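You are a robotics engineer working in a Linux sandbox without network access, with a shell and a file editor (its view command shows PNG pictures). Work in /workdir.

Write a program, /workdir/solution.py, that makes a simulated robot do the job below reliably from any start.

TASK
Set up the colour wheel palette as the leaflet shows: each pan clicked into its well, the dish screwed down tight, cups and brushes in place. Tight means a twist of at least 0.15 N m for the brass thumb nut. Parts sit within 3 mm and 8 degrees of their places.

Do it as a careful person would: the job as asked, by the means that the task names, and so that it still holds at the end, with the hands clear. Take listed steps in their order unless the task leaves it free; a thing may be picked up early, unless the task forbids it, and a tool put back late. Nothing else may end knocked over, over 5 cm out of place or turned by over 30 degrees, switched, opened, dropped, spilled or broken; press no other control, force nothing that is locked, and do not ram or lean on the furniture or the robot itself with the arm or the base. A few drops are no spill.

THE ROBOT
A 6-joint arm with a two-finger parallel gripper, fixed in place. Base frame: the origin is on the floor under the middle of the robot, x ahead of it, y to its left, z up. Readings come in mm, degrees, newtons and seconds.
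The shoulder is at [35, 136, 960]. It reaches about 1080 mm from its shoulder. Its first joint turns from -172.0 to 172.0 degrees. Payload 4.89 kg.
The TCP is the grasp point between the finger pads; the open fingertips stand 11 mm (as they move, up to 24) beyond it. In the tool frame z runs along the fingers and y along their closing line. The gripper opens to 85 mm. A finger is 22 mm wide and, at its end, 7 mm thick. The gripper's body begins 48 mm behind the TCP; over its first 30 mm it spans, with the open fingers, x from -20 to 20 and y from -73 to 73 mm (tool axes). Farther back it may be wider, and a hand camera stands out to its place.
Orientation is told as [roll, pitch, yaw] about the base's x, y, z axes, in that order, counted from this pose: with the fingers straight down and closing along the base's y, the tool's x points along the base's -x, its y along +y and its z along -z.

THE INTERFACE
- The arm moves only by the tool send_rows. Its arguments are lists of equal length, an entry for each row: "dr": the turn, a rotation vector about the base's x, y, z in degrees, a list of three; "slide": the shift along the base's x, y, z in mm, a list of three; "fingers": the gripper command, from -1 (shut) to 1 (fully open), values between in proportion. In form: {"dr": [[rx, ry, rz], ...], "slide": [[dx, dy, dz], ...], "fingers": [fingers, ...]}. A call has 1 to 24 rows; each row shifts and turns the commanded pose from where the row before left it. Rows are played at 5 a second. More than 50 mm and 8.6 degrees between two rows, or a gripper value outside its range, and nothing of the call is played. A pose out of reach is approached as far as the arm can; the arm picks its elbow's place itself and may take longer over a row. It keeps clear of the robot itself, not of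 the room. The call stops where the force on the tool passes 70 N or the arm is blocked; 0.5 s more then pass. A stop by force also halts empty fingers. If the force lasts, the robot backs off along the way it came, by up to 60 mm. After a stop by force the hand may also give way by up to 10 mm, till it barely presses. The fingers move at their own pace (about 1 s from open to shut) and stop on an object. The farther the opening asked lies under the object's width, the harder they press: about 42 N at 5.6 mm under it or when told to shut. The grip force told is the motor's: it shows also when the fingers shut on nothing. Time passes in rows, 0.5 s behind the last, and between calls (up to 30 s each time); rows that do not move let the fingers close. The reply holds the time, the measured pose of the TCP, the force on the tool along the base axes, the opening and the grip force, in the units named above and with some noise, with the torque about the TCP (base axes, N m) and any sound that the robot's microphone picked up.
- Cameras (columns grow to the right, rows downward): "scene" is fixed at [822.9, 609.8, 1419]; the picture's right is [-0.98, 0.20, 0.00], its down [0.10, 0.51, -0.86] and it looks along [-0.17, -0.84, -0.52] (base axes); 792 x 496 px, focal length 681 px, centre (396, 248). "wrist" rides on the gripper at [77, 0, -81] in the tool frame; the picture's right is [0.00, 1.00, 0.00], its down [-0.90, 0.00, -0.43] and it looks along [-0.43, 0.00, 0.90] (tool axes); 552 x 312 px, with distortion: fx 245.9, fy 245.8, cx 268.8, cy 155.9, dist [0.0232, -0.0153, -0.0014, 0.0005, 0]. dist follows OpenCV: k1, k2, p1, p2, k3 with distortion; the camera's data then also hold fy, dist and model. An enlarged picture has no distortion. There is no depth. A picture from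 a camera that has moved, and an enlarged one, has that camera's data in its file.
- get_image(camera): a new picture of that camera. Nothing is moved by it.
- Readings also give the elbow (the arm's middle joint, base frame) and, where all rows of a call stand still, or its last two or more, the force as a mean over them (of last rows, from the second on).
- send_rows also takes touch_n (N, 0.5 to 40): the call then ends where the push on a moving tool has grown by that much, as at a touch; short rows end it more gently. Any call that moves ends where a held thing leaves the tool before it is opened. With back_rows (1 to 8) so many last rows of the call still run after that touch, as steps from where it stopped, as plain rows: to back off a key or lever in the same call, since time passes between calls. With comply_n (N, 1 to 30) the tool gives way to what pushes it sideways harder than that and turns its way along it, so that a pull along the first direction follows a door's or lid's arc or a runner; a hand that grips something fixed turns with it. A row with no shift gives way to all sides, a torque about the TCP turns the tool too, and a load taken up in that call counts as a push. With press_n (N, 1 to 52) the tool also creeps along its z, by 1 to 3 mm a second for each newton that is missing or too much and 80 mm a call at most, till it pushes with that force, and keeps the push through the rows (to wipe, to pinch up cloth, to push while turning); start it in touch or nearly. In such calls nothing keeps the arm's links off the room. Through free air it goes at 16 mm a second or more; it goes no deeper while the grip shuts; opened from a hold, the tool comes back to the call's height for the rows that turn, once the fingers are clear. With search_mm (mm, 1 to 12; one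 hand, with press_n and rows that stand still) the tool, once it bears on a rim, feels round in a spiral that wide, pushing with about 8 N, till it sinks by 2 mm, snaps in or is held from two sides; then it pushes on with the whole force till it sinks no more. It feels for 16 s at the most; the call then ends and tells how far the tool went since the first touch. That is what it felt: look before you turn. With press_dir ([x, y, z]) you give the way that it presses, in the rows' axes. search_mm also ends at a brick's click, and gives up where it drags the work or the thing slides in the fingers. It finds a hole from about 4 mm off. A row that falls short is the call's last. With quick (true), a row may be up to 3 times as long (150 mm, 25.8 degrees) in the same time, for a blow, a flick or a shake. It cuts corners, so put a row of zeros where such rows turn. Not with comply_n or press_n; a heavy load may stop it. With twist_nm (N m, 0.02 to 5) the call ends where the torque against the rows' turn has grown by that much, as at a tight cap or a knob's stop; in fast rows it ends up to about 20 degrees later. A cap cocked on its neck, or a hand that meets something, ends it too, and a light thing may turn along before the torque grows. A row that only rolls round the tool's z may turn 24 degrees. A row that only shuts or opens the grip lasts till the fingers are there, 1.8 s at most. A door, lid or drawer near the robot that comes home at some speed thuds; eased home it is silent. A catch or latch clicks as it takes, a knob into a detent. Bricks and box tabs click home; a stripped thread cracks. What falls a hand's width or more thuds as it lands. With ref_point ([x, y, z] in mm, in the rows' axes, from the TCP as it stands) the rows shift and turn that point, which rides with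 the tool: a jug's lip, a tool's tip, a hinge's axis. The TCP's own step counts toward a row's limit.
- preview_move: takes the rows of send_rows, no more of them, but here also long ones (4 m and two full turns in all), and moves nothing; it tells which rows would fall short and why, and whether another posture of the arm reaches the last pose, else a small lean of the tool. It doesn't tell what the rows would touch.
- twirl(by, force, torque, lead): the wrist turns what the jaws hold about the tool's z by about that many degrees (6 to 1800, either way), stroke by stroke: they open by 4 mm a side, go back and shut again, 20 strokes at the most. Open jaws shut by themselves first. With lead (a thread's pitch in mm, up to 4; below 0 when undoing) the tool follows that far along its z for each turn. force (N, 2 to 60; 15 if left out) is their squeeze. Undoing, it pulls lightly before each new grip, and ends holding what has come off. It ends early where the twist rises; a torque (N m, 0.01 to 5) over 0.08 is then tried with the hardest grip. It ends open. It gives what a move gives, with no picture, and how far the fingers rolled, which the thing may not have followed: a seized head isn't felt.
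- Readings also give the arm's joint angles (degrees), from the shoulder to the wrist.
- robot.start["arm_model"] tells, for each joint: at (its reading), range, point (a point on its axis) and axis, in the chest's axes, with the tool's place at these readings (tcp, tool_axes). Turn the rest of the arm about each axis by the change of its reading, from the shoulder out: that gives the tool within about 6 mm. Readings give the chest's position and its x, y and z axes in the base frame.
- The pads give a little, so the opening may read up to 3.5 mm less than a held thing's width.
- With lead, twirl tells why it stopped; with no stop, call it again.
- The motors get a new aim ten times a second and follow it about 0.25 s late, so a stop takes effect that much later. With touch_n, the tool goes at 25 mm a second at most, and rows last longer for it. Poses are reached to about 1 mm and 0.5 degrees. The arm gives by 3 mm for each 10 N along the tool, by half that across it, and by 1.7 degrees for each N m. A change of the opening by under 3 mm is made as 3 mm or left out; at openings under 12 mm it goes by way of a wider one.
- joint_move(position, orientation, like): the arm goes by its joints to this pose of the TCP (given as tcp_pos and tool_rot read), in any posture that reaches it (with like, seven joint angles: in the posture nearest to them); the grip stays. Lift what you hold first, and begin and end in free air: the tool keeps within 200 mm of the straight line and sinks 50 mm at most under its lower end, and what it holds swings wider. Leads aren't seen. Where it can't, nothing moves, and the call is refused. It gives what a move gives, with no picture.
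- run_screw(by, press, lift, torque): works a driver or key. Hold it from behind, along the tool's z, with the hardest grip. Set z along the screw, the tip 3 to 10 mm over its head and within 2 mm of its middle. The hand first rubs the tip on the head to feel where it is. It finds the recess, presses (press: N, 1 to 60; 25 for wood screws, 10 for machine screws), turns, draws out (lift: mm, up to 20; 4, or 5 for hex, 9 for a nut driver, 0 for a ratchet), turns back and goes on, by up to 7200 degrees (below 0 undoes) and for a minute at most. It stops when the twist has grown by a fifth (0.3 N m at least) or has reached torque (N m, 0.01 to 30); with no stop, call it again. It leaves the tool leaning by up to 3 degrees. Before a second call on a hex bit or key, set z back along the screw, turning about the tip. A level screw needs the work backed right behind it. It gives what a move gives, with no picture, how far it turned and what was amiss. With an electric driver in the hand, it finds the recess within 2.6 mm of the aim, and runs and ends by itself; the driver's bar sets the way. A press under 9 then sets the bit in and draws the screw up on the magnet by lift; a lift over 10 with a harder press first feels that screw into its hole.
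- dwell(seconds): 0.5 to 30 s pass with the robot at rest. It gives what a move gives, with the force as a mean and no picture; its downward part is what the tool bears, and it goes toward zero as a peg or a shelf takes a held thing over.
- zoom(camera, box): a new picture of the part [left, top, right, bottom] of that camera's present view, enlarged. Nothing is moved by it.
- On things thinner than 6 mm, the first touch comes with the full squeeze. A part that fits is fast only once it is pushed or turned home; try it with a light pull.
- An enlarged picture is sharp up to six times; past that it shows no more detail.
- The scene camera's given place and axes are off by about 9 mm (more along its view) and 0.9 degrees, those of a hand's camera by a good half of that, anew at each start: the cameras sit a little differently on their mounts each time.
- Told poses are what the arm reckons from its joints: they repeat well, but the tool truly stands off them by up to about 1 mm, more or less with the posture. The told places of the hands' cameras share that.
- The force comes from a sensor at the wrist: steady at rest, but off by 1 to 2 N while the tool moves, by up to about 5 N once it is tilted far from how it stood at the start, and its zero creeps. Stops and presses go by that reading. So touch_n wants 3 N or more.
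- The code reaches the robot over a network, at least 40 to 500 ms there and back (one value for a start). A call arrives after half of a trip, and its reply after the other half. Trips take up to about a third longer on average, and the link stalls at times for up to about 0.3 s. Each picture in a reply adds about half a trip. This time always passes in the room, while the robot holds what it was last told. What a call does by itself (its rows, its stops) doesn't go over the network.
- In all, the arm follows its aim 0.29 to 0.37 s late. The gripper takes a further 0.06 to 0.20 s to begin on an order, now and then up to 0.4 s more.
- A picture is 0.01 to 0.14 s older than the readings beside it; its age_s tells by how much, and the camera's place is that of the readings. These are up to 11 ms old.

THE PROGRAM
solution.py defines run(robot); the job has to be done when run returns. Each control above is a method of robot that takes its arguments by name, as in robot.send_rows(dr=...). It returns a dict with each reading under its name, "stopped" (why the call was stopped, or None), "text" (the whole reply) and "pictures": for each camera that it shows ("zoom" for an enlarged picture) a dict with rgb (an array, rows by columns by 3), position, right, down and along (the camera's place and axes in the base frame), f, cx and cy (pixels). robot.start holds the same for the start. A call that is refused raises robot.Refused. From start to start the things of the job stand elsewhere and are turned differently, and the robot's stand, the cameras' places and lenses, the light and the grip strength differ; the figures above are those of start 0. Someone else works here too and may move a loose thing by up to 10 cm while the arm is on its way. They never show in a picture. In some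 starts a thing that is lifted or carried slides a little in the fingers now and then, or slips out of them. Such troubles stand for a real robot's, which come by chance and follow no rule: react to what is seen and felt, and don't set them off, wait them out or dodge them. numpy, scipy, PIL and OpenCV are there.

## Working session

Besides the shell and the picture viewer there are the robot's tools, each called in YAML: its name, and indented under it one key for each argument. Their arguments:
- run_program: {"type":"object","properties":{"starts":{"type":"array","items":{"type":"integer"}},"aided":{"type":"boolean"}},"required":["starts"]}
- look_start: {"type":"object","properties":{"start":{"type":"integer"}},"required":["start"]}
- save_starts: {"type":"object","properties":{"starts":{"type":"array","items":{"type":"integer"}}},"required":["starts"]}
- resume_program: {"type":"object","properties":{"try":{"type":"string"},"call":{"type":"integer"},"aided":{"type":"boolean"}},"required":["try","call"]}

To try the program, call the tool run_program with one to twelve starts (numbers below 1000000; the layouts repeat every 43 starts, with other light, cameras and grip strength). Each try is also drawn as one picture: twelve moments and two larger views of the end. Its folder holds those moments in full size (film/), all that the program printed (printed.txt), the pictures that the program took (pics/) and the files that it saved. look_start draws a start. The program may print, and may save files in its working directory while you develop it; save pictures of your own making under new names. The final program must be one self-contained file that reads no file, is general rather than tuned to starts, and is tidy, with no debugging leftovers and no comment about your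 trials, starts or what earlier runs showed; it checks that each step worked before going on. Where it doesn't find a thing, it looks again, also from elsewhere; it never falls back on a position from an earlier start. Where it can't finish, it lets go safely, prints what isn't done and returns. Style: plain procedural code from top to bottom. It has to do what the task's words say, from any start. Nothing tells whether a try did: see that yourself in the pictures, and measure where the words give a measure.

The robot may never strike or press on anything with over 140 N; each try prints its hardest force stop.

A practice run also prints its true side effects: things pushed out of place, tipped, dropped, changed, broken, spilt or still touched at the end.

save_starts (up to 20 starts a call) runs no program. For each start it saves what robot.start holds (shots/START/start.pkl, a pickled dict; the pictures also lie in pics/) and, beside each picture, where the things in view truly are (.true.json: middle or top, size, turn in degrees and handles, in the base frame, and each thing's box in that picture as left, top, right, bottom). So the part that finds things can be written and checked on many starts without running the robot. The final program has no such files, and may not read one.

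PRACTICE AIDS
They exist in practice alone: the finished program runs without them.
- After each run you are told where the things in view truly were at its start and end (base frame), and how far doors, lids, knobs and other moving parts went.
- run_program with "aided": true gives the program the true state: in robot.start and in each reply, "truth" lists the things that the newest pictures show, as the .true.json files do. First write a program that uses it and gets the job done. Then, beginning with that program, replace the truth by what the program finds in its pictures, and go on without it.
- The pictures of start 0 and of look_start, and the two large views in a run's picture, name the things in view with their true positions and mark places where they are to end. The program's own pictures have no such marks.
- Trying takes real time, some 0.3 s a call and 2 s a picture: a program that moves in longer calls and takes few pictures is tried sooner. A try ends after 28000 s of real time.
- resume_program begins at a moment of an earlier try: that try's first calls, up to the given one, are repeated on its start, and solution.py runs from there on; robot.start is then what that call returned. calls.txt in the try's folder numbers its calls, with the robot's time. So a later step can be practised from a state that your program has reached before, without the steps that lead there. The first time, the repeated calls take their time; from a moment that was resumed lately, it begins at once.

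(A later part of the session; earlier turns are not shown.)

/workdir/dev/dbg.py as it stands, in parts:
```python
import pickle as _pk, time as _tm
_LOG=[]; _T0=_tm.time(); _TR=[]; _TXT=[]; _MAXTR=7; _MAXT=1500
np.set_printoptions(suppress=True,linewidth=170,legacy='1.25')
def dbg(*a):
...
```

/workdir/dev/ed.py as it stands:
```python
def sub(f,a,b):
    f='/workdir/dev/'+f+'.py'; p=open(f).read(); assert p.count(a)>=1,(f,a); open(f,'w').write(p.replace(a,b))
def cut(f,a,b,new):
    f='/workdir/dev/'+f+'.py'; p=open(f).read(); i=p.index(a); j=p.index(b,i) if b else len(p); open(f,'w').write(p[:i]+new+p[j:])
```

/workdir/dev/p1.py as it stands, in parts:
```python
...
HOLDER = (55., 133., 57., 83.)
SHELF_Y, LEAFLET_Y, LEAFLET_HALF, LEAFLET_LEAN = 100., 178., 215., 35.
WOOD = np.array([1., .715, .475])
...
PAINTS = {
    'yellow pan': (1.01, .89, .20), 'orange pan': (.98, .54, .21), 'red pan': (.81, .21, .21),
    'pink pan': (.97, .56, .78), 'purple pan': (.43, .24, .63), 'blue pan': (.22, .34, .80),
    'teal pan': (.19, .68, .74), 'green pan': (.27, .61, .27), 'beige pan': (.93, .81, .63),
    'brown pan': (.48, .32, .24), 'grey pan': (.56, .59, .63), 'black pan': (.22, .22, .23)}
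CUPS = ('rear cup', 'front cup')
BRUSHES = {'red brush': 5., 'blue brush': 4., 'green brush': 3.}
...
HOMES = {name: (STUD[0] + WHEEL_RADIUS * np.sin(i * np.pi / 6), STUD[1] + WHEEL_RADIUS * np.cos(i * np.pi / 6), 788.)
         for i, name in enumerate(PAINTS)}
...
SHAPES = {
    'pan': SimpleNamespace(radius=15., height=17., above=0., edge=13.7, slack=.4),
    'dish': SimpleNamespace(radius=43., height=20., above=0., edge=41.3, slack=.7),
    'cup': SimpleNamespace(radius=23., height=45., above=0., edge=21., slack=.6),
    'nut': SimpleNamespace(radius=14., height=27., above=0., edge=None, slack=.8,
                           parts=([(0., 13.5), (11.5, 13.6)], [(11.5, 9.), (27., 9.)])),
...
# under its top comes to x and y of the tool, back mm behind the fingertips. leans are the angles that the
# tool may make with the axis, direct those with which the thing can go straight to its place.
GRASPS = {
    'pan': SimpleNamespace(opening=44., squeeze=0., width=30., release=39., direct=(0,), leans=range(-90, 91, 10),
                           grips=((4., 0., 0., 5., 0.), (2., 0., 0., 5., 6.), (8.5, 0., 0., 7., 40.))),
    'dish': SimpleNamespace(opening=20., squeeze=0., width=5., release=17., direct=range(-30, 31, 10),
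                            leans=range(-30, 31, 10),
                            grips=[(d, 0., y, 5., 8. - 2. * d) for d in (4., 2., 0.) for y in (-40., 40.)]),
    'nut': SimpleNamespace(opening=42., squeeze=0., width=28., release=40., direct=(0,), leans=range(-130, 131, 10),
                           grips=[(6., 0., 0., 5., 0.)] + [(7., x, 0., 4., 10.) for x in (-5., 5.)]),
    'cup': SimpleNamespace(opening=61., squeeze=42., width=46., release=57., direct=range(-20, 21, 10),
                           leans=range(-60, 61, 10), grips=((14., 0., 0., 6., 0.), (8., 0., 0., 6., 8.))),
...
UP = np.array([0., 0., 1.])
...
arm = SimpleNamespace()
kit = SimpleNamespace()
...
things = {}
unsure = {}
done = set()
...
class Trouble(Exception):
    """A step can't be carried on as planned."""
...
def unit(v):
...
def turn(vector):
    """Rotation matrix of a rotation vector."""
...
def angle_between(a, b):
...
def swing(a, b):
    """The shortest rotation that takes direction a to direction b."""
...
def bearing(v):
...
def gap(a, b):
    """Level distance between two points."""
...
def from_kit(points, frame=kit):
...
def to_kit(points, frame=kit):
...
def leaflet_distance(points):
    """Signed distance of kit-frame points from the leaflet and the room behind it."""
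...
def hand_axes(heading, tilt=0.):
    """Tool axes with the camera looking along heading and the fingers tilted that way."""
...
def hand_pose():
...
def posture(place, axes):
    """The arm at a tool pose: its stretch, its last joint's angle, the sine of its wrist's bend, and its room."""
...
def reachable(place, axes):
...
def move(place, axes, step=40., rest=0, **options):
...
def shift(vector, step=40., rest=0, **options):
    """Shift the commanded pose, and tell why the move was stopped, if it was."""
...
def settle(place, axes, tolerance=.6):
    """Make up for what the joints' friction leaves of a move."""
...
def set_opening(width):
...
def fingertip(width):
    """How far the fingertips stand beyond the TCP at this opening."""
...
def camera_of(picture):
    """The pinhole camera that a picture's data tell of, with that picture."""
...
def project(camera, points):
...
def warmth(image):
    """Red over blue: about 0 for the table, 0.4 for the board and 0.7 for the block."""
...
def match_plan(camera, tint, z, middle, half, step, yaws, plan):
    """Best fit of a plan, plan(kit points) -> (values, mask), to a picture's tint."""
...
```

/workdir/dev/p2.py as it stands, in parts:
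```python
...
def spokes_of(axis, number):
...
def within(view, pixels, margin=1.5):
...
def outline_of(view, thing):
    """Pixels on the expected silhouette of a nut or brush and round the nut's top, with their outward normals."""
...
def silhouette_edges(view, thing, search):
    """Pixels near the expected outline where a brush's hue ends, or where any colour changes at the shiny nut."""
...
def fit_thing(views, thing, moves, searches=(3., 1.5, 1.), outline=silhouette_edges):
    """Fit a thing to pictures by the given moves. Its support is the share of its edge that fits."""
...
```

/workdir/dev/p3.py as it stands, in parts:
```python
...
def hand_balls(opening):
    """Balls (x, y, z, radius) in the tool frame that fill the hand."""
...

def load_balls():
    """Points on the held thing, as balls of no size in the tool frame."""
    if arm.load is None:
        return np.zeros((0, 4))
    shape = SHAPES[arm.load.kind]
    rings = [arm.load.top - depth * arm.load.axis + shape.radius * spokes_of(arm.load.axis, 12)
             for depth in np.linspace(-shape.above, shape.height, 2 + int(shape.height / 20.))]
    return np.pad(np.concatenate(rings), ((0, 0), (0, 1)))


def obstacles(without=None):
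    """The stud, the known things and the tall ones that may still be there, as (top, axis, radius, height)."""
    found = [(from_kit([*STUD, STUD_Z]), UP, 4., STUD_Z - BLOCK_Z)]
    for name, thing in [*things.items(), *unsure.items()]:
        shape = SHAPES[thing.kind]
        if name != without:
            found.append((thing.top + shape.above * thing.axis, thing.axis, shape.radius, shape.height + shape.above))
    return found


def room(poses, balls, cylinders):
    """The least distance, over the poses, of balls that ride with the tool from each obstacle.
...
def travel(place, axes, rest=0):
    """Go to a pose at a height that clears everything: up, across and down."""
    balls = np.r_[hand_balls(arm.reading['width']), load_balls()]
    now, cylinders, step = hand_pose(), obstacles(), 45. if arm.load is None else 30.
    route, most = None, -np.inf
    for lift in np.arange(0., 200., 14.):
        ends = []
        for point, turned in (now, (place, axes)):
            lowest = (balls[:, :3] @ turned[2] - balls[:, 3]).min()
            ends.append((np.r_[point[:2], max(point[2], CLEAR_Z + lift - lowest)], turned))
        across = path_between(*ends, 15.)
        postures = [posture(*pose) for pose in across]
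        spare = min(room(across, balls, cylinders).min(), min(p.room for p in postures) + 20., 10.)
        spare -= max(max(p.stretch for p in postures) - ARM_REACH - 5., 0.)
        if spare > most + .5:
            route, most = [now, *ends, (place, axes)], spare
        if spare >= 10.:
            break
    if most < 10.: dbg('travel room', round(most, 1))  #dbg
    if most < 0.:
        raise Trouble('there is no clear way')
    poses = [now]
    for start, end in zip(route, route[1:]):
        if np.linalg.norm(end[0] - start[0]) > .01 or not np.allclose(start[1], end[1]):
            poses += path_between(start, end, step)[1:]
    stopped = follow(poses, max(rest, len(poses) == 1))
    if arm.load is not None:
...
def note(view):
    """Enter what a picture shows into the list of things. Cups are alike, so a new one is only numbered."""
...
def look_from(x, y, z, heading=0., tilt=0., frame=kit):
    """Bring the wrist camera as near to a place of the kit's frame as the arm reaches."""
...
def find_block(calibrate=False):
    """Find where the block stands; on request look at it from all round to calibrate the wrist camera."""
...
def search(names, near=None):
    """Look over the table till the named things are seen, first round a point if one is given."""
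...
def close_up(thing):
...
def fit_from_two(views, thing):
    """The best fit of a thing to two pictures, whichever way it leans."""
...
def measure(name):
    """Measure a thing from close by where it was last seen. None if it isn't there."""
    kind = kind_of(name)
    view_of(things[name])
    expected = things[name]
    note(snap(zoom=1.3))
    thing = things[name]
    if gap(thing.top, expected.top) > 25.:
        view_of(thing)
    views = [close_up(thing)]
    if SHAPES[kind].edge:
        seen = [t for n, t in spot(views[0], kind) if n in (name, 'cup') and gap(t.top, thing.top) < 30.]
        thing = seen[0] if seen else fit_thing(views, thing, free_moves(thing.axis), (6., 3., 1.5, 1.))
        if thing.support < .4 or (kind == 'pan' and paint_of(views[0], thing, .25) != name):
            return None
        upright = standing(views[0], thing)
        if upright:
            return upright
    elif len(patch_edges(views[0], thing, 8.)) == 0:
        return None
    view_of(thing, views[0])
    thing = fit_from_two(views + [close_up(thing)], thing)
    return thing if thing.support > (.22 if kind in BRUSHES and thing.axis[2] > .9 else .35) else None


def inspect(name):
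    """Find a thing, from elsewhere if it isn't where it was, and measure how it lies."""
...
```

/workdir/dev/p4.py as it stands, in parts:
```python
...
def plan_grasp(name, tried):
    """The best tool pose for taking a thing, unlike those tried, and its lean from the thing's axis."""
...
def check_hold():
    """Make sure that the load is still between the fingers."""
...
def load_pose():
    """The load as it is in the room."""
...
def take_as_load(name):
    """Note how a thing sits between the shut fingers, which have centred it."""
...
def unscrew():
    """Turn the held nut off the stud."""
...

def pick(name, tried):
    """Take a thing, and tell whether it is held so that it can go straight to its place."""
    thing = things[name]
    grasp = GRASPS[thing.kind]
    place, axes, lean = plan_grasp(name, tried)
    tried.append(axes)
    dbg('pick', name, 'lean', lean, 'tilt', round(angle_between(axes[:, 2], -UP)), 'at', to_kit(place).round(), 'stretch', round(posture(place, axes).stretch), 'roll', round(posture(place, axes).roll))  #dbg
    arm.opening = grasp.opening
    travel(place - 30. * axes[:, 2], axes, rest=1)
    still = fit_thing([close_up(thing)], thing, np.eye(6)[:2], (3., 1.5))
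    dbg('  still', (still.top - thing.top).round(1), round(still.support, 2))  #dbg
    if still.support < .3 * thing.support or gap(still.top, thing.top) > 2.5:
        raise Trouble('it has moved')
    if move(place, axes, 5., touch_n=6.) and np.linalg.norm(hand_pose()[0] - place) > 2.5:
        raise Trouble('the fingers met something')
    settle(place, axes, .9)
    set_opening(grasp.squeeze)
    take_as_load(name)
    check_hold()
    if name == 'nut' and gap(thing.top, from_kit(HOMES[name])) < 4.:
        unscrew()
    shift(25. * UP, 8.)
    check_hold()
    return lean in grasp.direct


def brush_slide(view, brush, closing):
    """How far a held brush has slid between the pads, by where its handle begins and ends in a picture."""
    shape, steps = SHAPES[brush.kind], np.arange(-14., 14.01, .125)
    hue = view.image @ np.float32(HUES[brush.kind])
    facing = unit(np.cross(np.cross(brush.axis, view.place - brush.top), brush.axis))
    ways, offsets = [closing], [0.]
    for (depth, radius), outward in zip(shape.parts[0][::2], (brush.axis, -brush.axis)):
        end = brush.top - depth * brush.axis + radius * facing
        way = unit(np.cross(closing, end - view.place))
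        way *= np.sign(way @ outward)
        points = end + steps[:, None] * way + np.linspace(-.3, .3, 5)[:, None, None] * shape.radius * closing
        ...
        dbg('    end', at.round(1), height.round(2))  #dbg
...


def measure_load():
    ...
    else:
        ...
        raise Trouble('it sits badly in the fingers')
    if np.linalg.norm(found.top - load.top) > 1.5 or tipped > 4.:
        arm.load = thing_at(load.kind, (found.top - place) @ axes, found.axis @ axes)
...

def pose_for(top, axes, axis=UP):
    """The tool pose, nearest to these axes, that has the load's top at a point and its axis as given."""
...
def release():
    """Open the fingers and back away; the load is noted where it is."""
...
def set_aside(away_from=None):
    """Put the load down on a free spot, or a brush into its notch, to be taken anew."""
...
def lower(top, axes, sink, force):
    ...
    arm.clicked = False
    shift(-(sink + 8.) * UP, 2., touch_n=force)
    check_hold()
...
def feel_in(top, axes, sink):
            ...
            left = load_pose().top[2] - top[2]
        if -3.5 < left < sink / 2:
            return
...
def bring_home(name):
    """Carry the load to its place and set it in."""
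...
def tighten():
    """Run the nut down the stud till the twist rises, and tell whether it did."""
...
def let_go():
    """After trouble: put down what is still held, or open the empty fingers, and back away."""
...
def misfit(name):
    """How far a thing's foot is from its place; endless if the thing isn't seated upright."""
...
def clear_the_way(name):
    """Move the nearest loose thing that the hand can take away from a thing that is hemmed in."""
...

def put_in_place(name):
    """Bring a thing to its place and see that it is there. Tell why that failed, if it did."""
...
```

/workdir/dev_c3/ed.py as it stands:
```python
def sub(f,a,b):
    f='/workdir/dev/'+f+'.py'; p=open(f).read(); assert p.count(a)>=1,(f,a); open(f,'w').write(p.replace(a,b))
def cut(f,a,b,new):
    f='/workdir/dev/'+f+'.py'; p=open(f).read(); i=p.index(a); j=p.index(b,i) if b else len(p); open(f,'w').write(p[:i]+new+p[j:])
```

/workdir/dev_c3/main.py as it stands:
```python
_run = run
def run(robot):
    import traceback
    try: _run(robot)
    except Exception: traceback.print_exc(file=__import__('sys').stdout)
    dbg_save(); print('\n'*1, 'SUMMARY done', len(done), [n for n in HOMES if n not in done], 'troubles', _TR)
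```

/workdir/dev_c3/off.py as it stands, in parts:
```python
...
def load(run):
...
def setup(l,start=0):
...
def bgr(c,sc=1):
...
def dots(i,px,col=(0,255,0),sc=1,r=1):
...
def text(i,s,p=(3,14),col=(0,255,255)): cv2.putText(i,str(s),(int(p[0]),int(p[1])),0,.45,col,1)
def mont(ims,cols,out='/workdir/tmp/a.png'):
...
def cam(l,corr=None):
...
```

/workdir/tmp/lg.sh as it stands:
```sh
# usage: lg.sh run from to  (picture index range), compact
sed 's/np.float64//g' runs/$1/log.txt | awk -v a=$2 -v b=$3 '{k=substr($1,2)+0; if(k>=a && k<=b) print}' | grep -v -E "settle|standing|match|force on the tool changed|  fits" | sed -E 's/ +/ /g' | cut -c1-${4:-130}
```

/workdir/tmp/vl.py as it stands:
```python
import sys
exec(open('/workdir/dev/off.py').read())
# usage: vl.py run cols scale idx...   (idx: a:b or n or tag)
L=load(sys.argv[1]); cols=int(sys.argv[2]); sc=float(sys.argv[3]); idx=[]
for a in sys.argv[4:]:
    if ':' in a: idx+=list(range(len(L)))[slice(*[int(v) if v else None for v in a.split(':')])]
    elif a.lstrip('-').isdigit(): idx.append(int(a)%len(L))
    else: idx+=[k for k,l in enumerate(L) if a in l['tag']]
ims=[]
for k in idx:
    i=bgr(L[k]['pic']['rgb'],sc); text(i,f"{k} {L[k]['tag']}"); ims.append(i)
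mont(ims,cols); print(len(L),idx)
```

```bash
cd /workdir && sh tmp/lg.sh 015_start23 143 245 150 | grep -v -E "two|block|twirl"; echo; sh tmp/lg.sh 015_start15 174 186 150
```

```text
[143 445] inspect black pan [-77.7 65.2 788. ] tilt 0 sup 1.0
[143 445] DONE black pan 0.2
[152 457] inspect dish [310.6 163.9 768. ] tilt 13 sup 0.88
[152 457] pick dish lean 0 tilt 13 at [302. 129. 791.] stretch 613 roll 90
[153 459] still [0. 0.1 0. ] 0.74
[154 468] slide [-0.1 0. -2. ] 1.5 0.5
[154 475] lower dish [-0.4 0.2 -3.8] False [-0.5, -0.2, 0.2]
[154 477] TROUBLE dish it doesn't go in
[155 480] aside dish [-262. -39. 787.] tilt 1
[157 490] inspect dish [-261.8 0.4 769. ] tilt 0 sup 0.95
[163 494] pick dish lean 0 tilt 0 at [-302. 1. 784.] stretch 689 roll 38
[164 498] still [-0.8 -0.4 0. ] 0.75
[164 503] STOP stopped in row 4: the held thing left the tool; the commanded pose is [594.3, 590.8, 809.1]
[164 503] LOST dish 0.0
[164 503] TROUBLE dish it is not in the fingers
[164 503] LOST dish 0.0
[166 507] inspect dish [-263.1 0.4 769. ] tilt 0 sup 0.94
[166 507] pick dish lean 0 tilt 0 at [-292. -28. 784.] stretch 662 roll -6
[167 510] still [-0.5 -0.8 0. ] 0.73
[168 518] slide [-0. 0.1 -2.4] 1.0 0.57
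[168 522] lower dish [ 0.2 0.5 -3. ] False [-0.9, 0.1, 1.1]
[170 527] inspect dish [-40.7 -0.2 797. ] tilt 0 sup 0.9
[170 527] DONE dish 0.7
[173 534] inspect nut [141.6 158.1 774.9] tilt 0 sup 0.95
[173 534] pick nut lean 0 tilt 0 at [142. 158. 788.] stretch 598 roll -153
[174 540] still [-0.7 0.7 0. ] 0.93
[175 549] slide [ 0. -0.1 1.4] 0.8 0.88
[175 552] lower nut [-0.1 -0.1 -1.7] False [-0.6, -0.5, 0.7]
[178 725] inspect nut [-40. -1. 808.7] tilt 1 sup 0.88
[178 725] DONE nut 0.9
[180 728] inspect rear cup [210.2 6.5 794. ] tilt 0 sup 0.98
[180 728] pick rear cup lean 0 tilt 0 at [210. 6. 796.] stretch 438 roll 69
[181 732] still [-0.1 0.3 0. ] 0.99
[182 739] slide [ 0. 0. -0.] 0.0 0.88
[182 746] lower rear cup [-0.7 -0.2 0.2] False [-0.5, 0.0, 0.4]
[184 750] inspect rear cup [ 99.8 -5.3 816. ] tilt 0 sup 0.97
[184 750] DONE rear cup 1.3
[186 752] inspect front cup [194.7 -75.5 794. ] tilt 0 sup 0.98
[186 752] pick front cup lean 0 tilt 0 at [195. -75. 796.] stretch 358 roll 70
[187 754] still [-0.2 -0. 0. ] 0.99
[187 760] STOP stopped in row 4: the held thing left the tool; the commanded pose is [520.1, 95.2, 820.8]
[187 760] LOST front cup 41.3
[187 760] TROUBLE front cup it is not in the fingers
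[187 760] LOST front cup 41.3
[189 764] inspect front cup [195.1 -76.6 794. ] tilt 0 sup 0.98
[189 764] pick front cup lean 0 tilt 0 at [195. -77. 796.] stretch 357 roll 115
[190 767] still [0.2 0.1 0. ] 0.97
[190 772] STOP stopped in row 4: the held thing left the tool; the commanded pose is [519.0, 94.3, 819.8]
[190 772] LOST front cup 41.6
[190 772] TROUBLE front cup it is not in the fingers
[190 772] LOST front cup 41.6
[192 776] inspect front cup [193.2 -79.4 794. ] tilt 0 sup 0.98
[192 776] pick front cup lean 0 tilt 0 at [193. -79. 796.] stretch 354 roll 160
[193 779] still [0.4 0. 0. ] 0.93
[194 787] slide [ 0. 0. -0.6] 0.0 0.7
[194 792] lower front cup [-0.2 -0. 0.2] False [-0.5, -0.4, 0.8]
[196 796] inspect front cup [ 99.8 -66.2 816. ] tilt 0 sup 0.97
[196 796] DONE front cup 0.3
[199 803] inspect red brush [333.8 -13.9 766.5] tilt 90 sup 0.71
[199 803] pick red brush lean 60 tilt 30 at [334. -37. 781.] stretch 525 roll -15
[200 808] still [0.2 0. 0. ] 0.68
[201 817] end [0.3] [10.67]
[201 817] end [2.3] [11.17]
[201 817] slide [-3.3 1.1 -1. ] 0.0 0.0
[201 823] lower red brush [-0.1 -0.3 -1.9] False [2.4, -0.5, 0.4]
[204 830] inspect red brush [ 70. 74.4 875.4] tilt 4 sup 0.52
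[204 830] DONE red brush 1.5
[207 839] inspect blue brush [257.9 -13.4 764.7] tilt 90 sup 0.84
[207 839] pick blue brush lean 60 tilt 30 at [258. -36. 779.] stretch 525 roll -8
[208 844] still [0.1 0.2 0. ] 0.81
[209 856] end [0.7] [2.12]
[209 856] end [-0.5] [0.97]
[209 856] slide [-0. -0.2 0.6] 0.0 0.0
[209 864] lower blue brush [-0.2 -0.1 -0.8] False [-1.1, -0.7, 3.7]
[212 872] inspect blue brush [ 89.7 68.8 875.3] tilt 1 sup 0.47
[218 879] DONE blue brush 1.9
[221 887] inspect green brush [295.9 -13.8 763.9] tilt 90 sup 0.84
[221 887] pick green brush lean 70 tilt 20 at [296. -39. 779.] stretch 476 roll -13
[222 891] still [ 0.1 -0.1 0. ] 0.87
[223 902] end [-5.3] [2.02]
[223 902] end [1.9] [0.45]
[223 902] slide [ 0. 5. -3.2] 0.0 0.0
[223 907] lower green brush [ 0.6 0.2 18.3] False [-1.8, -1.8, 4.4]
[224 909] end [-0.6] [1.87]
[224 909] end [-0.5] [0.35]
[224 909] slide [0. 1.5 0.1] 0.0 0.0
[224 912] lower green brush [-0.2 0.2 17.9] False [-1.3, -1.7, 3.9]
[225 913] end [0.1] [1.84]
[225 913] end [-1.1] [0.51]
[225 913] slide [0. 1.2 0.8] 0.0 0.0
[225 916] lower green brush [ 0.2 0.9 18.2] False [-1.3, -2.2, 4.7]
[226 917] end [-0.9] [1.73]
[226 917] end [2.] [2.92]
[226 917] slide [-0. -1.3 -1.7] 0.0 0.0
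[226 920] lower green brush [-0. -0.4 15.6] False [-1.6, -2.0, 3.2]
[227 922] end [0.6] [1.86]
[227 922] end [-2.8] [1.5]
[227 922] slide [0. 2.7 2.2] 0.0 0.0
[227 927] lower green brush [-0. -0.8 -5.6] False [-1.1, -4.4, 5.0]
[227 929] TROUBLE green brush it doesn't go in
[227 929] aside green brush [296. -37. 786.] tilt 20
[230 945] inspect green brush [295.6 -11.8 764.1] tilt 90 sup 0.86
[236 949] pick green brush lean 70 tilt 20 at [296. -37. 779.] stretch 479 roll -13
[237 953] still [ 0.2 -0.4 0. ] 0.86
[238 963] end [0.2] [1.41]
[238 963] end [-0.6] [0.3]
[238 963] slide [0. 0.6 0.5] 0.0 0.0
[238 968] lower green brush [-0.2 -0.9 -0.7] False [-1.6, -2.2, 4.6]
[241 976] inspect green brush [121.3 74.2 875.2] tilt 3 sup 0.42
[241 976] DONE green brush 1.5

[174 752] two [0.94, 0.94, 0.41, 0.28, 0.31, 0.25, 0.18, 0.37, 0.27]
[174 752] inspect nut [-39.8 -0.2 808.6] tilt 0 sup 0.94
[174 752] DONE nut 0.4
[176 756] inspect rear cup [217.8 -9.4 794. ] tilt 0 sup 0.98
[176 756] pick rear cup lean 0 tilt 0 at [218. -9. 796.] stretch 467 roll 123
[177 760] still [0.2 0.4 0. ] 0.92
[177 768] STOP stopped in row 6: the held thing left the tool; the commanded pose is [640.2, 67.0, 853.5]
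[177 768] LOST rear cup 42.2
[177 768] TROUBLE rear cup it is not in the fingers
[177 768] LOST rear cup 42.2
[179 772] not there rear cup
```

View /workdir/runs/015_start23/film.png

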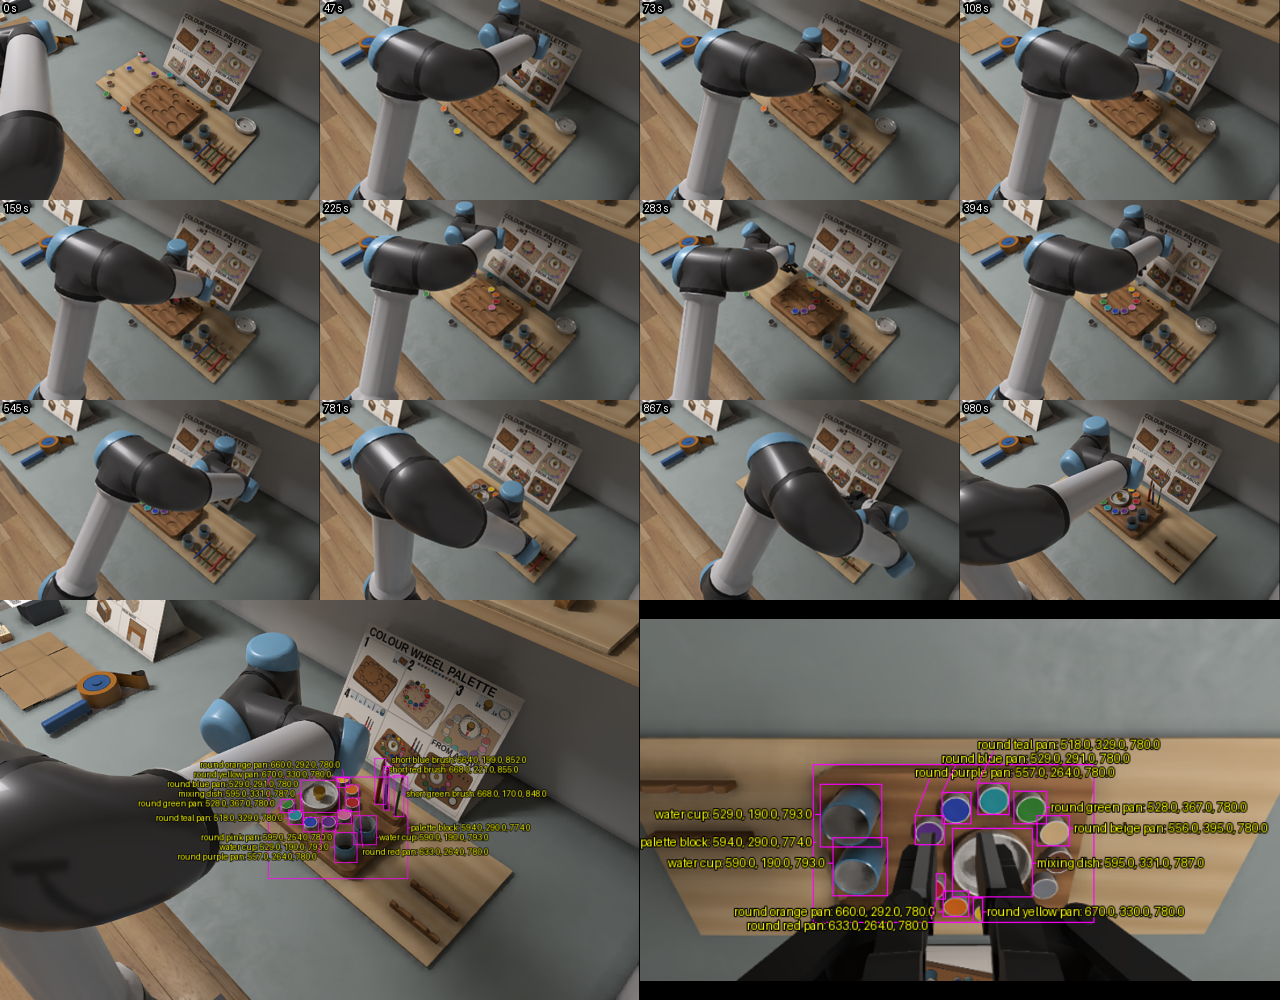

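```bash
cd /workdir && ls runs/015_start23; head -5 runs/015_start23/calls.txt | cut -c1-300; cat > tmp/w.py <<'EOF'
exec(open('/workdir/dev/off.py').read())
for run in sys.argv[1:]:
    L=load(run)
    print(run,[(l['load'].kind,l['r']['width']) for l in L if l['load'] is not None])
EOF
python3 tmp/w.py 015_start23 015_start15 015_start2;  python3 tmp/vl.py 015_start23 3 1 222 223 226 237 202 203 210 211 240
```

```text
calls.txt
film
film.png
log.pkl
log.txt
pics
printed.txt
solution.py
1 4.4 s send_rows
2 7.9 s send_rows
3 8.0 s zoom
4 8.4 s zoom
5 8.6 s zoom
015_start23 [('pan', 29.7), ('pan', 29.7), ('pan', 30.0), ('pan', 30.0), ('pan', 30.0), ('pan', 30.0), ('pan', 29.7), ('pan', 30.0), ('pan', 29.7), ('pan', 30.0), ('pan', 30.0), ('pan', 29.7), ('pan', 30.0), ('pan', 30.0), ('dish', 5.9), ('dish', 5.9), ('dish', 5.7), ('nut', 27.5), ('cup', 45.6), ('cup', 45.6), ('red brush', 10.0), ('blue brush', 8.1), ('green brush', 5.9), ('green brush', 5.9), ('green brush', 5.9), ('green brush', 5.9), ('green brush', 5.9), ('green brush', 5.9)]
015_start15 [('pan', 29.6), ('pan', 30.0), ('pan', 29.6), ('pan', 29.6), ('pan', 29.6), ('pan', 29.6), ('pan', 29.6), ('pan', 29.6), ('pan', 29.6), ('pan', 30.0), ('pan', 30.0), ('pan', 30.0), ('pan', 30.0), ('pan', 30.0), ('dish', 5.7), ('nut', 27.7), ('cup', 44.8), ('cup', 46.0), ('red brush', 9.9), ('blue brush', 8.0), ('green brush', 6.1)]
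015_start2 [('pan', 29.9), ('pan', 29.9), ('pan', 29.9), ('pan', 29.9), ('pan', 29.9), ('pan', 29.9), ('pan', 29.5), ('pan', 29.5), ('pan', 29.9), ('pan', 29.9), ('pan', 29.5), ('pan', 29.9), ('pan', 29.9), ('pan', 29.5), ('pan', 29.5), ('dish', 6.1), ('nut', 27.7), ('cup', 46.1), ('cup', 46.1), ('red brush', 10.1), ('blue brush', 7.9), ('green brush', 6.1)]
241 [222, 223, 226, 237, 202, 203, 210, 211, 240]
```

View /workdir/tmp/a.png

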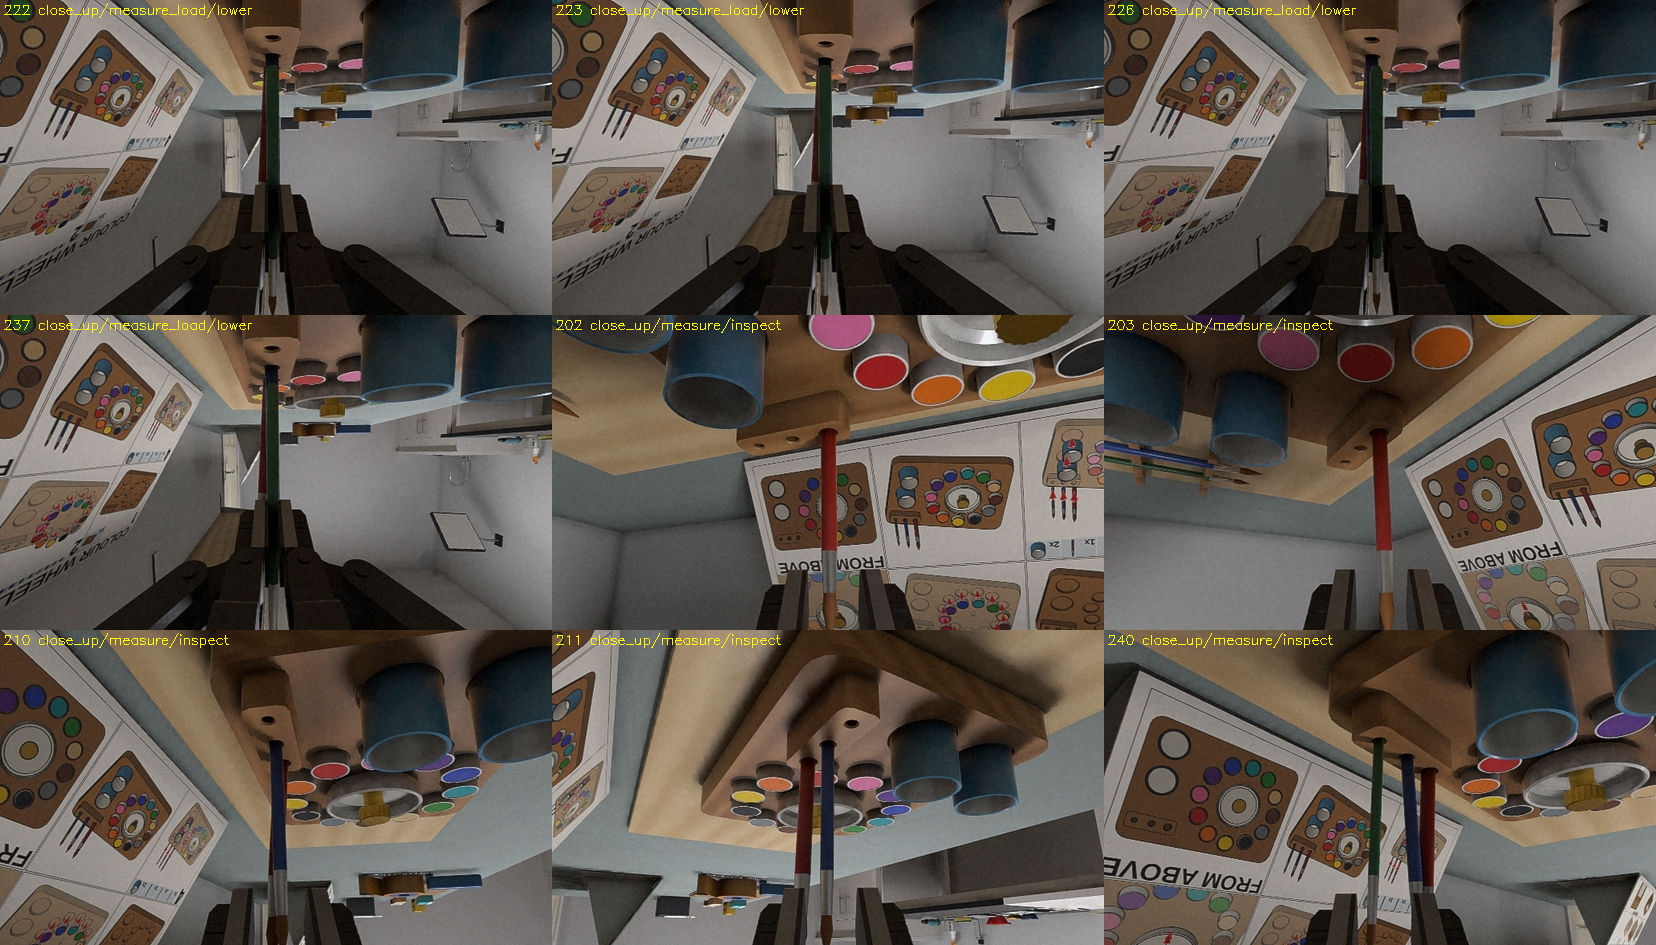

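```bash
cd /workdir && sh tmp/lg.sh 015_start14 160 176 150; cat > tmp/g.py <<'EOF'
exec(open('/workdir/dev/off.py').read())
L=load('015_start14'); l=L[171]; setup(l); vars(station).update(l['station']); arm.shoulder=l['shoulder']; things.update(l['things']); arm.load=None
t=things['nut']; print(to_kit(t.top),t.axis@turn(UP*kit.yaw), to_kit(t.top,station), leaflet_distance(to_kit(t.top-13.5*unit(UP-t.axis*t.axis[2]),station)))
frame=swing(UP,t.axis); cyl=obstacles('nut'); g=GRASPS['nut']; tip=fingertip(28)
res=[]
for heading in bearing(t.axis)+np.arange(0,360,15.):
  for lean in g.leans:
    axes=frame@hand_axes(heading,lean)
    if angle_between(axes[:,2],-UP)>52: continue
    for d,x,y,b in [(6,0,0,5),(7,5,0,4),(7,-5,0,4),(9,5,0,3),(9,-5,0,3)]:
        place=t.top-d*t.axis-axes@[x,y,tip-b]; hover=place-30*axes[:,2]
        poses=[(p,axes) for p in (place,(place+hover)/2,hover,hover+20*UP,hover+45*UP)]
        r=room(poses,hand_balls(42),cyl)
        res.append((round(r.min(),1),r.argmin(),round(heading-bearing(t.axis)),lean,(d,x,b),all(reachable(*p) for p in (poses[0],poses[-1],(place+65*UP,axes))),round(posture(place,axes).roll)))
for r in sorted(res,reverse=True)[:24]: print(r)
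EOF
python3 tmp/g.py | sed 's/np.float64//g;s/np.int64//g'
```

```text
[162 453] two [0.77, 0.77, 0.19]
[162 453] inspect dish [325.3 154.7 768.5] tilt 0 sup 0.77
[162 453] pick dish lean 0 tilt 0 at [363. 168. 784.] stretch 790 roll 137
[163 455] still [0.3 0.2 0. ] 0.66
[164 464] slide [-0. -0. -0.] 0.2 0.51
[164 469] lower dish [ 0. -0.8 -0.6] False [0.9, -0.7, 0.0]
[166 473] inspect dish [-39.7 -0.5 797. ] tilt 0 sup 0.9
[166 473] DONE dish 0.6
[169 479] two [0.38, 0.38, 0.68, 0.88, 0.88, 0.42, 0.45, 0.34, 0.35]
[169 479] inspect nut [103.5 186.2 753.3] tilt 76 sup 0.88
[169 479] TROUBLE nut the hand has no way to it
[172 486] two [0.84, 0.57, 0.48, 0.84, 0.84, 0.4, 0.52, 0.4, 0.4]
[172 486] inspect nut [104. 185.9 753.4] tilt 77 sup 0.84
[172 486] TROUBLE nut the hand has no way to it
[175 493] two [0.85, 0.43, 0.58, 0.85, 0.85, 0.47, 0.48, 0.34, 0.48]
[175 493] inspect nut [103.9 186.1 753.2] tilt 76 sup 0.85
[175 493] TROUBLE nut the hand has no way to it
[103.522 186.234 753.295] [0.004 0.968 0.25 ] [104.049 185.133 753.295] -8.482622956270099
((3.0), (0), 180, -100, (9, 5, 3), False, 173)
((2.4), (6), 180, -90, (9, 5, 3), False, 173)
((2.4), (6), 0, 90, (9, -5, 3), True, -7)
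((1.9), (6), 0, 80, (9, -5, 3), True, -6)
((1.0), (6), 180, -100, (7, 5, 4), False, 173)
((0.4), (6), 180, -90, (7, 5, 4), False, 173)
((0.4), (6), 0, 90, (7, -5, 4), True, -7)
((-0.0), (6), 0, 80, (7, -5, 4), True, -6)
((-0.9), (6), 0, 70, (9, -5, 3), False, -6)
((-1.9), (6), 180, -100, (9, -5, 3), False, 174)
((-1.9), (3), 0, 100, (9, 5, 3), True, -6)
((-2.7), (6), 0, 70, (7, -5, 4), False, -6)
((-2.8), (6), 345, 90, (9, -5, 3), True, -2)
((-2.8), (6), 165, -90, (9, 5, 3), False, 178)
((-2.9), (3), 180, -110, (9, -5, 3), False, 174)
((-3.0), (6), 195, -90, (9, 5, 3), False, 168)
((-3.0), (6), 15, 90, (9, -5, 3), True, -12)
((-3.1), (6), 180, -100, (6, 0, 5), False, 174)
((-3.3), (6), 345, 80, (9, -5, 3), True, 1)
((-3.3), (3), 180, -110, (7, -5, 4), False, 174)
((-3.5), (6), 15, 80, (9, -5, 3), True, -14)
((-3.6), (6), 345, 70, (9, -5, 3), False, 3)
((-3.9), (6), 15, 70, (9, -5, 3), False, -16)
((-3.9), (0), 195, -100, (9, 5, 3), False, 171)
```

```bash
cd /workdir && cat > tmp/g2.py <<'EOF'
exec(open('/workdir/dev/off.py').read())
ims=[]
L=load('015_start14')
for k in (169,172):
    l=L[k-1]; setup(l); vars(station).update(l['station']); views=[cam(L[k-2]),cam(L[k-1])]
    f=fit_from_two(views,l['things']['nut']); print(l['corr'])
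    for v in views:
        i=bgr(v); dots(i,outline_of(v,f)[0],(0,255,0),1,.6); dots(i,silhouette_edges(v,f,1.),(255,0,255),1,.6); ims.append(i)
for run in ('015_start14','015_start23','015_start2','015_start15'):
    L=load(run); best=[]
    for k,l in enumerate(L):
        if k<26 or 'close_up' in l['tag']: continue
        setup(l); vars(station).update(l['station']); v=cam(l)
        p=project(v,from_kit([[x,180,741] for x in range(-200,201,20)],station)); 
        sight=unit(from_kit([0,180,741],station)-v.place)
        best.append((within(v,p).sum()*v.f/np.linalg.norm(v.place-from_kit([0,180,741],station)),k))
    for _,k in sorted(best)[::-1][:2]:
        l=L[k]; setup(l); vars(station).update(l['station']); v=cam(l); i=bgr(v)
        for y,c in ((178,(0,255,0)),(188,(0,0,255))): dots(i,project(v,from_kit([[x,y,740] for x in range(-215,216,10)],station)),c,1,.8)
        text(i,f'{run} {k}'); ims.append(i)
mont(ims,3)
EOF
python3 tmp/g2.py | sed 's/np.float64//g;s/np.int64//g'
```

```text
  two [(0.38), (0.38), (0.68), (0.88), (0.88), (0.42), (0.45), (0.34), (0.35)]
[  0.401   0.404 -13.315  -0.294   0.391   0.455]
  two [(0.84), (0.57), (0.48), (0.84), (0.84), (0.4), (0.52), (0.4), (0.4)]
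[  0.401   0.404 -13.315  -0.294   0.391   0.455]
```

View /workdir/tmp/a.png

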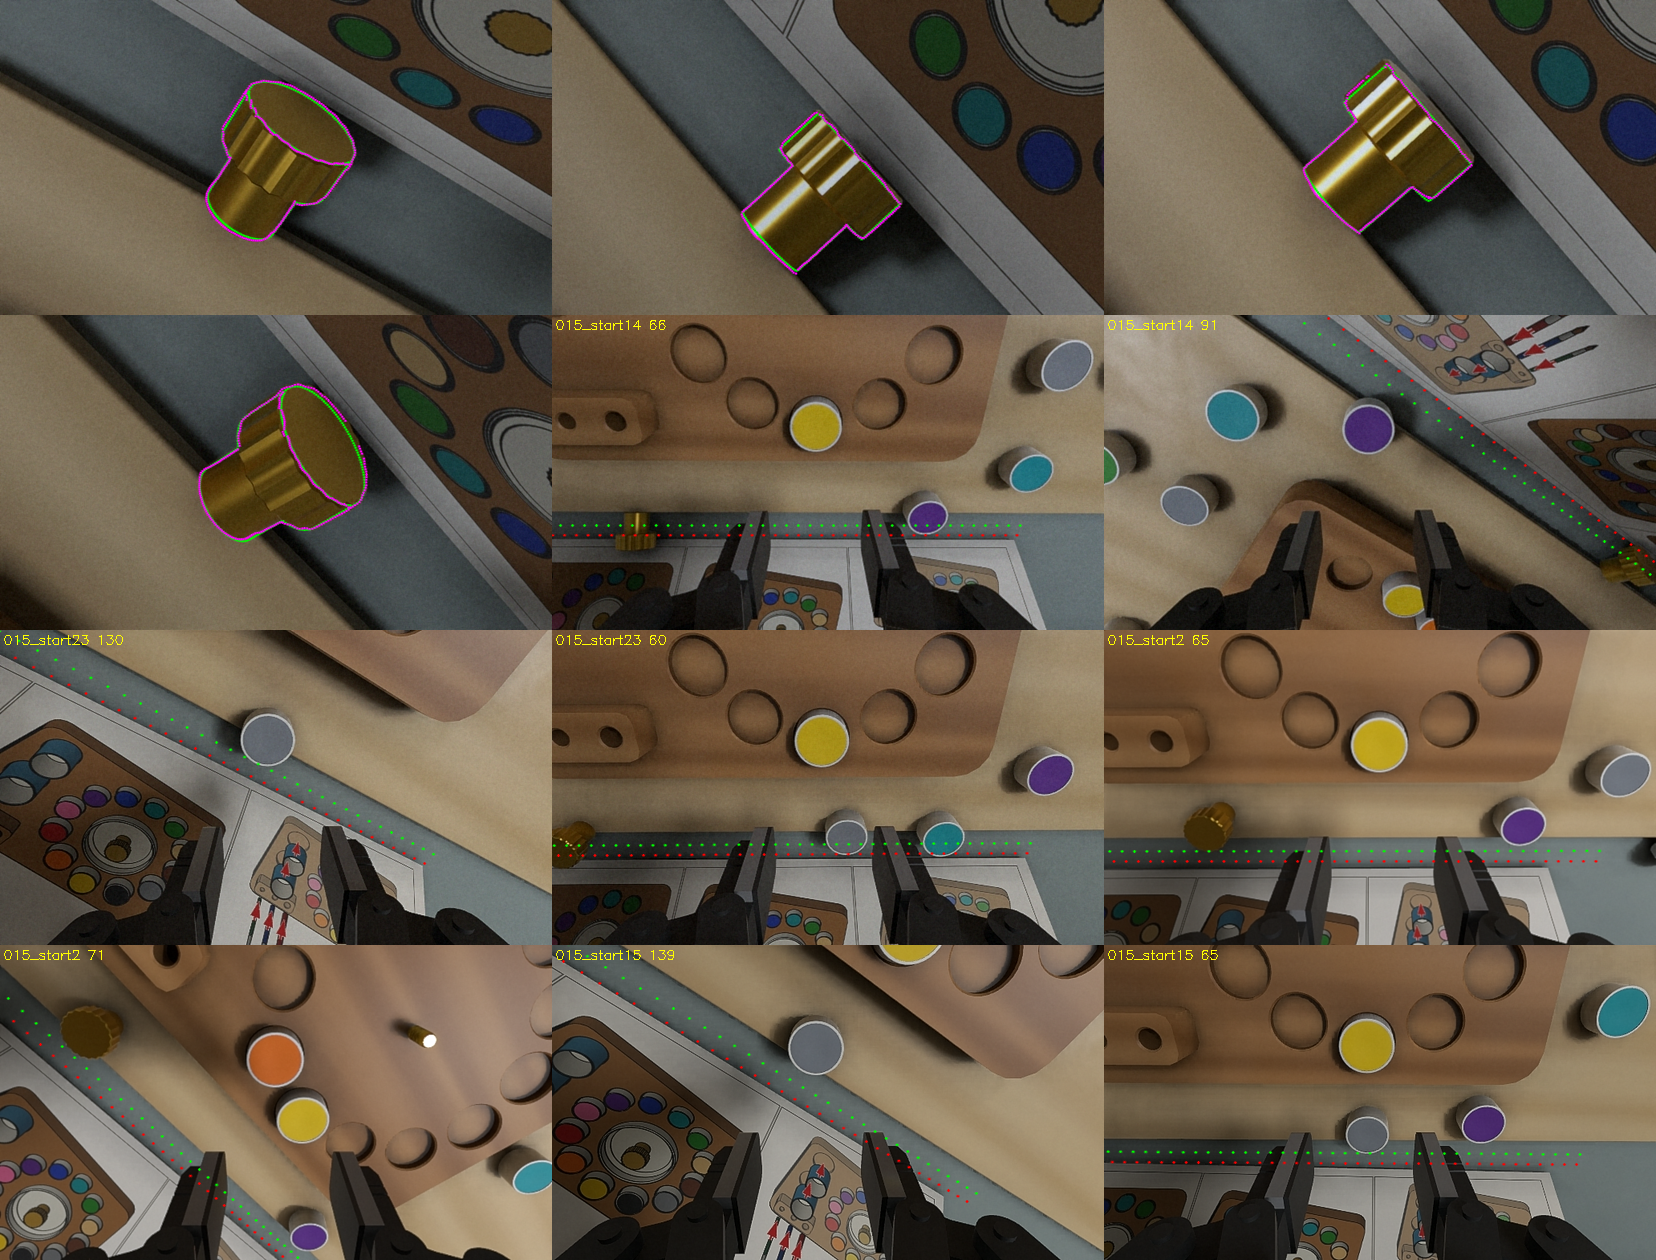

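```bash
cd /workdir && cat > tmp/e.py <<'EOF'
exec(open('dev/ed.py').read())
sub('p1',"100., 178., 215., 35.","100., 187., 210., 35.")
sub('p1',"[(7., x, 0., 4., 10.) for x in (-5., 5.)]","[(d, x, 0., 4., d + 3.) for d in (7., 9.) for x in (-5., 5.)]")
sub('p1',"opening=61., squeeze=42.,","opening=61., squeeze=0.,")
sub('p1',"squeeze=0., ","")
sub('p4',"set_opening(grasp.squeeze)","set_opening(0.)")
cut('p3','def load_balls','def obstacles','''def skin(thing):
    """Points on a thing's surface, as balls of no size."""
    shape = SHAPES[thing.kind]
    rings = [(depth, shape.radius) for depth in np.linspace(-shape.above, shape.height, 2 + int(shape.height / 20.))]
    if thing.kind == 'nut':
        rings = [ring for part in shape.parts for ring in part]
    points = [thing.top - depth * thing.axis + radius * spokes_of(thing.axis, 16) for depth, radius in rings]
    return np.pad(np.concatenate(points), ((0, 0), (0, 1)))


''')
sub('p3',"""    balls = np.r_[hand_balls(arm.reading['width']), load_balls()]
""","""    balls = hand_balls(arm.reading['width'])
    if arm.load is not None:
        balls = np.r_[balls, skin(arm.load)]
""")
sub('p3',"""    thing = fit_from_two(views + [close_up(thing)], thing)
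""","""    thing = fit_from_two(views + [close_up(thing)], thing)
    if thing.axis[2] < .9:
        thing.top[2] -= np.clip(room([(np.zeros(3), np.eye(3))], skin(thing), [])[:2].min(), -4., 0.)
""")
cut('p4','def pick','def brush_slide','''def grip(name, tried):
    """Shut the fingers on a thing, and tell the hand's lean from its axis."""
    thing = things[name]
    place, axes, lean = plan_grasp(name, tried)
    tried.append(axes)
    dbg('pick', name, 'lean', lean, 'tilt', round(angle_between(axes[:, 2], -UP)), 'at', to_kit(place).round(), 'stretch', round(posture(place, axes).stretch), 'roll', round(posture(place, axes).roll))  #dbg
    arm.opening = GRASPS[thing.kind].opening
    travel(place - 30. * axes[:, 2], axes, rest=1)
    still = fit_thing([close_up(thing)], thing, np.eye(6)[:2], (3., 1.5))
    dbg('  still', (still.top - thing.top).round(1), round(still.support, 2))  #dbg
    if still.support < .3 * thing.support or gap(still.top, thing.top) > (2. if thing.axis[2] > .9 else 3.5):
        raise Trouble('it has moved')
    if move(place, axes, 5., touch_n=6.) and np.linalg.norm(hand_pose()[0] - place) > 2.5:
        raise Trouble('the fingers met something')
    settle(place, axes, .9)
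    set_opening(0.)
    take_as_load(name)
    check_hold()
    return lean


def pick(name, tried):
    """Lift a thing, and tell whether it is held so that it can go straight to its place."""
    on_stud = name == 'nut' and gap(things[name].top, from_kit(HOMES[name])) < 4.
    lean = grip(name, tried)
    if on_stud:
        unscrew()
    shift(25. * UP, 8.)
    check_hold()
    return lean in GRASPS[arm.load.kind].direct


''')
sub('p4',"> 1.5 or tipped > 4.:","> (3. if load.kind == 'dish' else 1.5) or tipped > 4.:")
sub('p4',"shift(-(sink + 8.) * UP, 2., touch_n=force)","shift(-(sink + 14.) * UP, 2., touch_n=force)")
sub('p4',"if -3.5 < left < sink / 2:","if -10. < left < sink / 2:")
cut('p4','def put_in_place',None,'''def straighten(name):
    """Set a brush upright that leans in its hole."""
    brush, home = things[name], from_kit(HOMES[name])
    brush.axis = unit(np.r_[(brush.top - home)[:2], SHAPES[name].height])
    grip(name, [])
    upright = pose_for(np.r_[home[:2], brush.top[2]], hand_pose()[1])
    move(*upright, 1., rest=1)
    settle(*upright, .4)
    dbg('  straight', (load_pose().top - home).round(1), arm.reading['ft_force'])  #dbg
    release()


def put_in_place(name):
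    """Bring a thing to its place and see that it is there. Tell why that failed, if it did."""
    tried, fastened, why = [], name not in PAINTS and name != 'nut', 'it did not stay in its place'
    done.discard(name)
    for _ in range(9):
        try:
            thing = inspect(name)
            leans = name in BRUSHES and gap(thing.top, from_kit(HOMES[name])) > 2.6
            if kit.touched and (misfit(name) > 2. or leans):
                find_block()
                leans = leans and gap(thing.top, from_kit(HOMES[name])) > 2.6
            kit.touched = False
            if leans and misfit(name) < 5.:
                why = 'it leans in its hole'
                straighten(name)
            elif fastened and misfit(name) < 2.8:
                if name in PAINTS:
                    kit.origin = kit.origin + .5 * (thing.top - from_kit(HOMES[name])) * [1., 1., 0.]
                done.add(name)
                dbg('DONE', name, round(misfit(name), 1))  #dbg
                return None
            elif pick(name, tried):
                kit.touched, fastened = True, False
                bring_home(name)
                fastened = tighten() if name == 'nut' else True
                release()
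            else:
                set_aside()
                tried.clear()
        except Trouble as trouble:
            dbg('TROUBLE', name, trouble)  #dbg
            why = str(trouble)
            let_go()
            if name not in things:
                break
            if isinstance(trouble, Hemmed):
                clear_the_way(name)
    return why


def run(robot):
    arm.robot, arm.reading = robot, robot.start
    arm.shoulder = np.array(robot.start['chest position']) + robot.start['arm_model']['point'][0]
    arm.offset, arm.correction, arm.gains = np.zeros(3), np.zeros(6), np.ones(3)
    arm.opening, arm.load, arm.load_name, arm.clicked = 85., None, None, False
    kit.touched = False
    things.clear()
    unsure.clear()
    done.clear()

    scene = camera_of(robot.start['pictures']['scene'])
    tint = np.clip(warmth(cv2.GaussianBlur(scene.image, (0, 0), 1.)), -.3, 1.3)
    _, kit.origin, kit.yaw = match_plan(scene, tint, 758., (0., 0.), 1500., 6., range(-180, 180, 3), station_plan)
    vars(station).update(vars(kit))
    place, axes = hand_pose()
    move(np.r_[place[:2], 920.], axes)
    views = find_block(calibrate=True)
    vars(station).update(vars(kit))
    for view in views:
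        note(view)
    search(HOMES)

    for name in HOMES:
        if name == 'dish':
            find_block()
        why = put_in_place(name)
        if why:
            print(f'The {name} is not in place: {why}.')
    for name in (*CUPS, *BRUSHES):
        why = put_in_place(name)
        if why:
            print(f'The {name} is not in place: {why}.')
    look_from(0., -200., 1040.)
''')
EOF
python3 tmp/e.py && sed -i "s/except Exception: traceback.print_exc(file=__import__('sys').stdout)/except Exception as e: print('debug abort') if 'debug abort' in str(e) else traceback.print_exc(file=__import__('sys').stdout)/" dev/main.py && sed -i 's/_MAXTR=7; _MAXT=1500/_MAXTR=9; _MAXT=1800/' dev/dbg.py && sh build.sh && cat > tmp/chk.py <<'EOF'
# usage: python3 tmp/chk.py run...  (events of a run's log)
import sys,re
for run in sys.argv[1:]:
    print('==',run)
    for l in open(f'/workdir/runs/{run}/log.txt'):
        l=re.sub(r' +',' ',l.replace('np.float64','')).strip()
        m=re.search(r'slide \[ ?(\S+) (\S+) (\S+) ?\]',l)
        if any(k in l for k in ('TROUBLE','not there','aside','straight','held thing','thud','travel room','untwirl')) or m and max(abs(float(v)) for v in m.groups())>2.5 or re.search(r'inspect .*brush.* 8\d\d',l): print(l[:120])
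EOF
```

```text
(no output)
```

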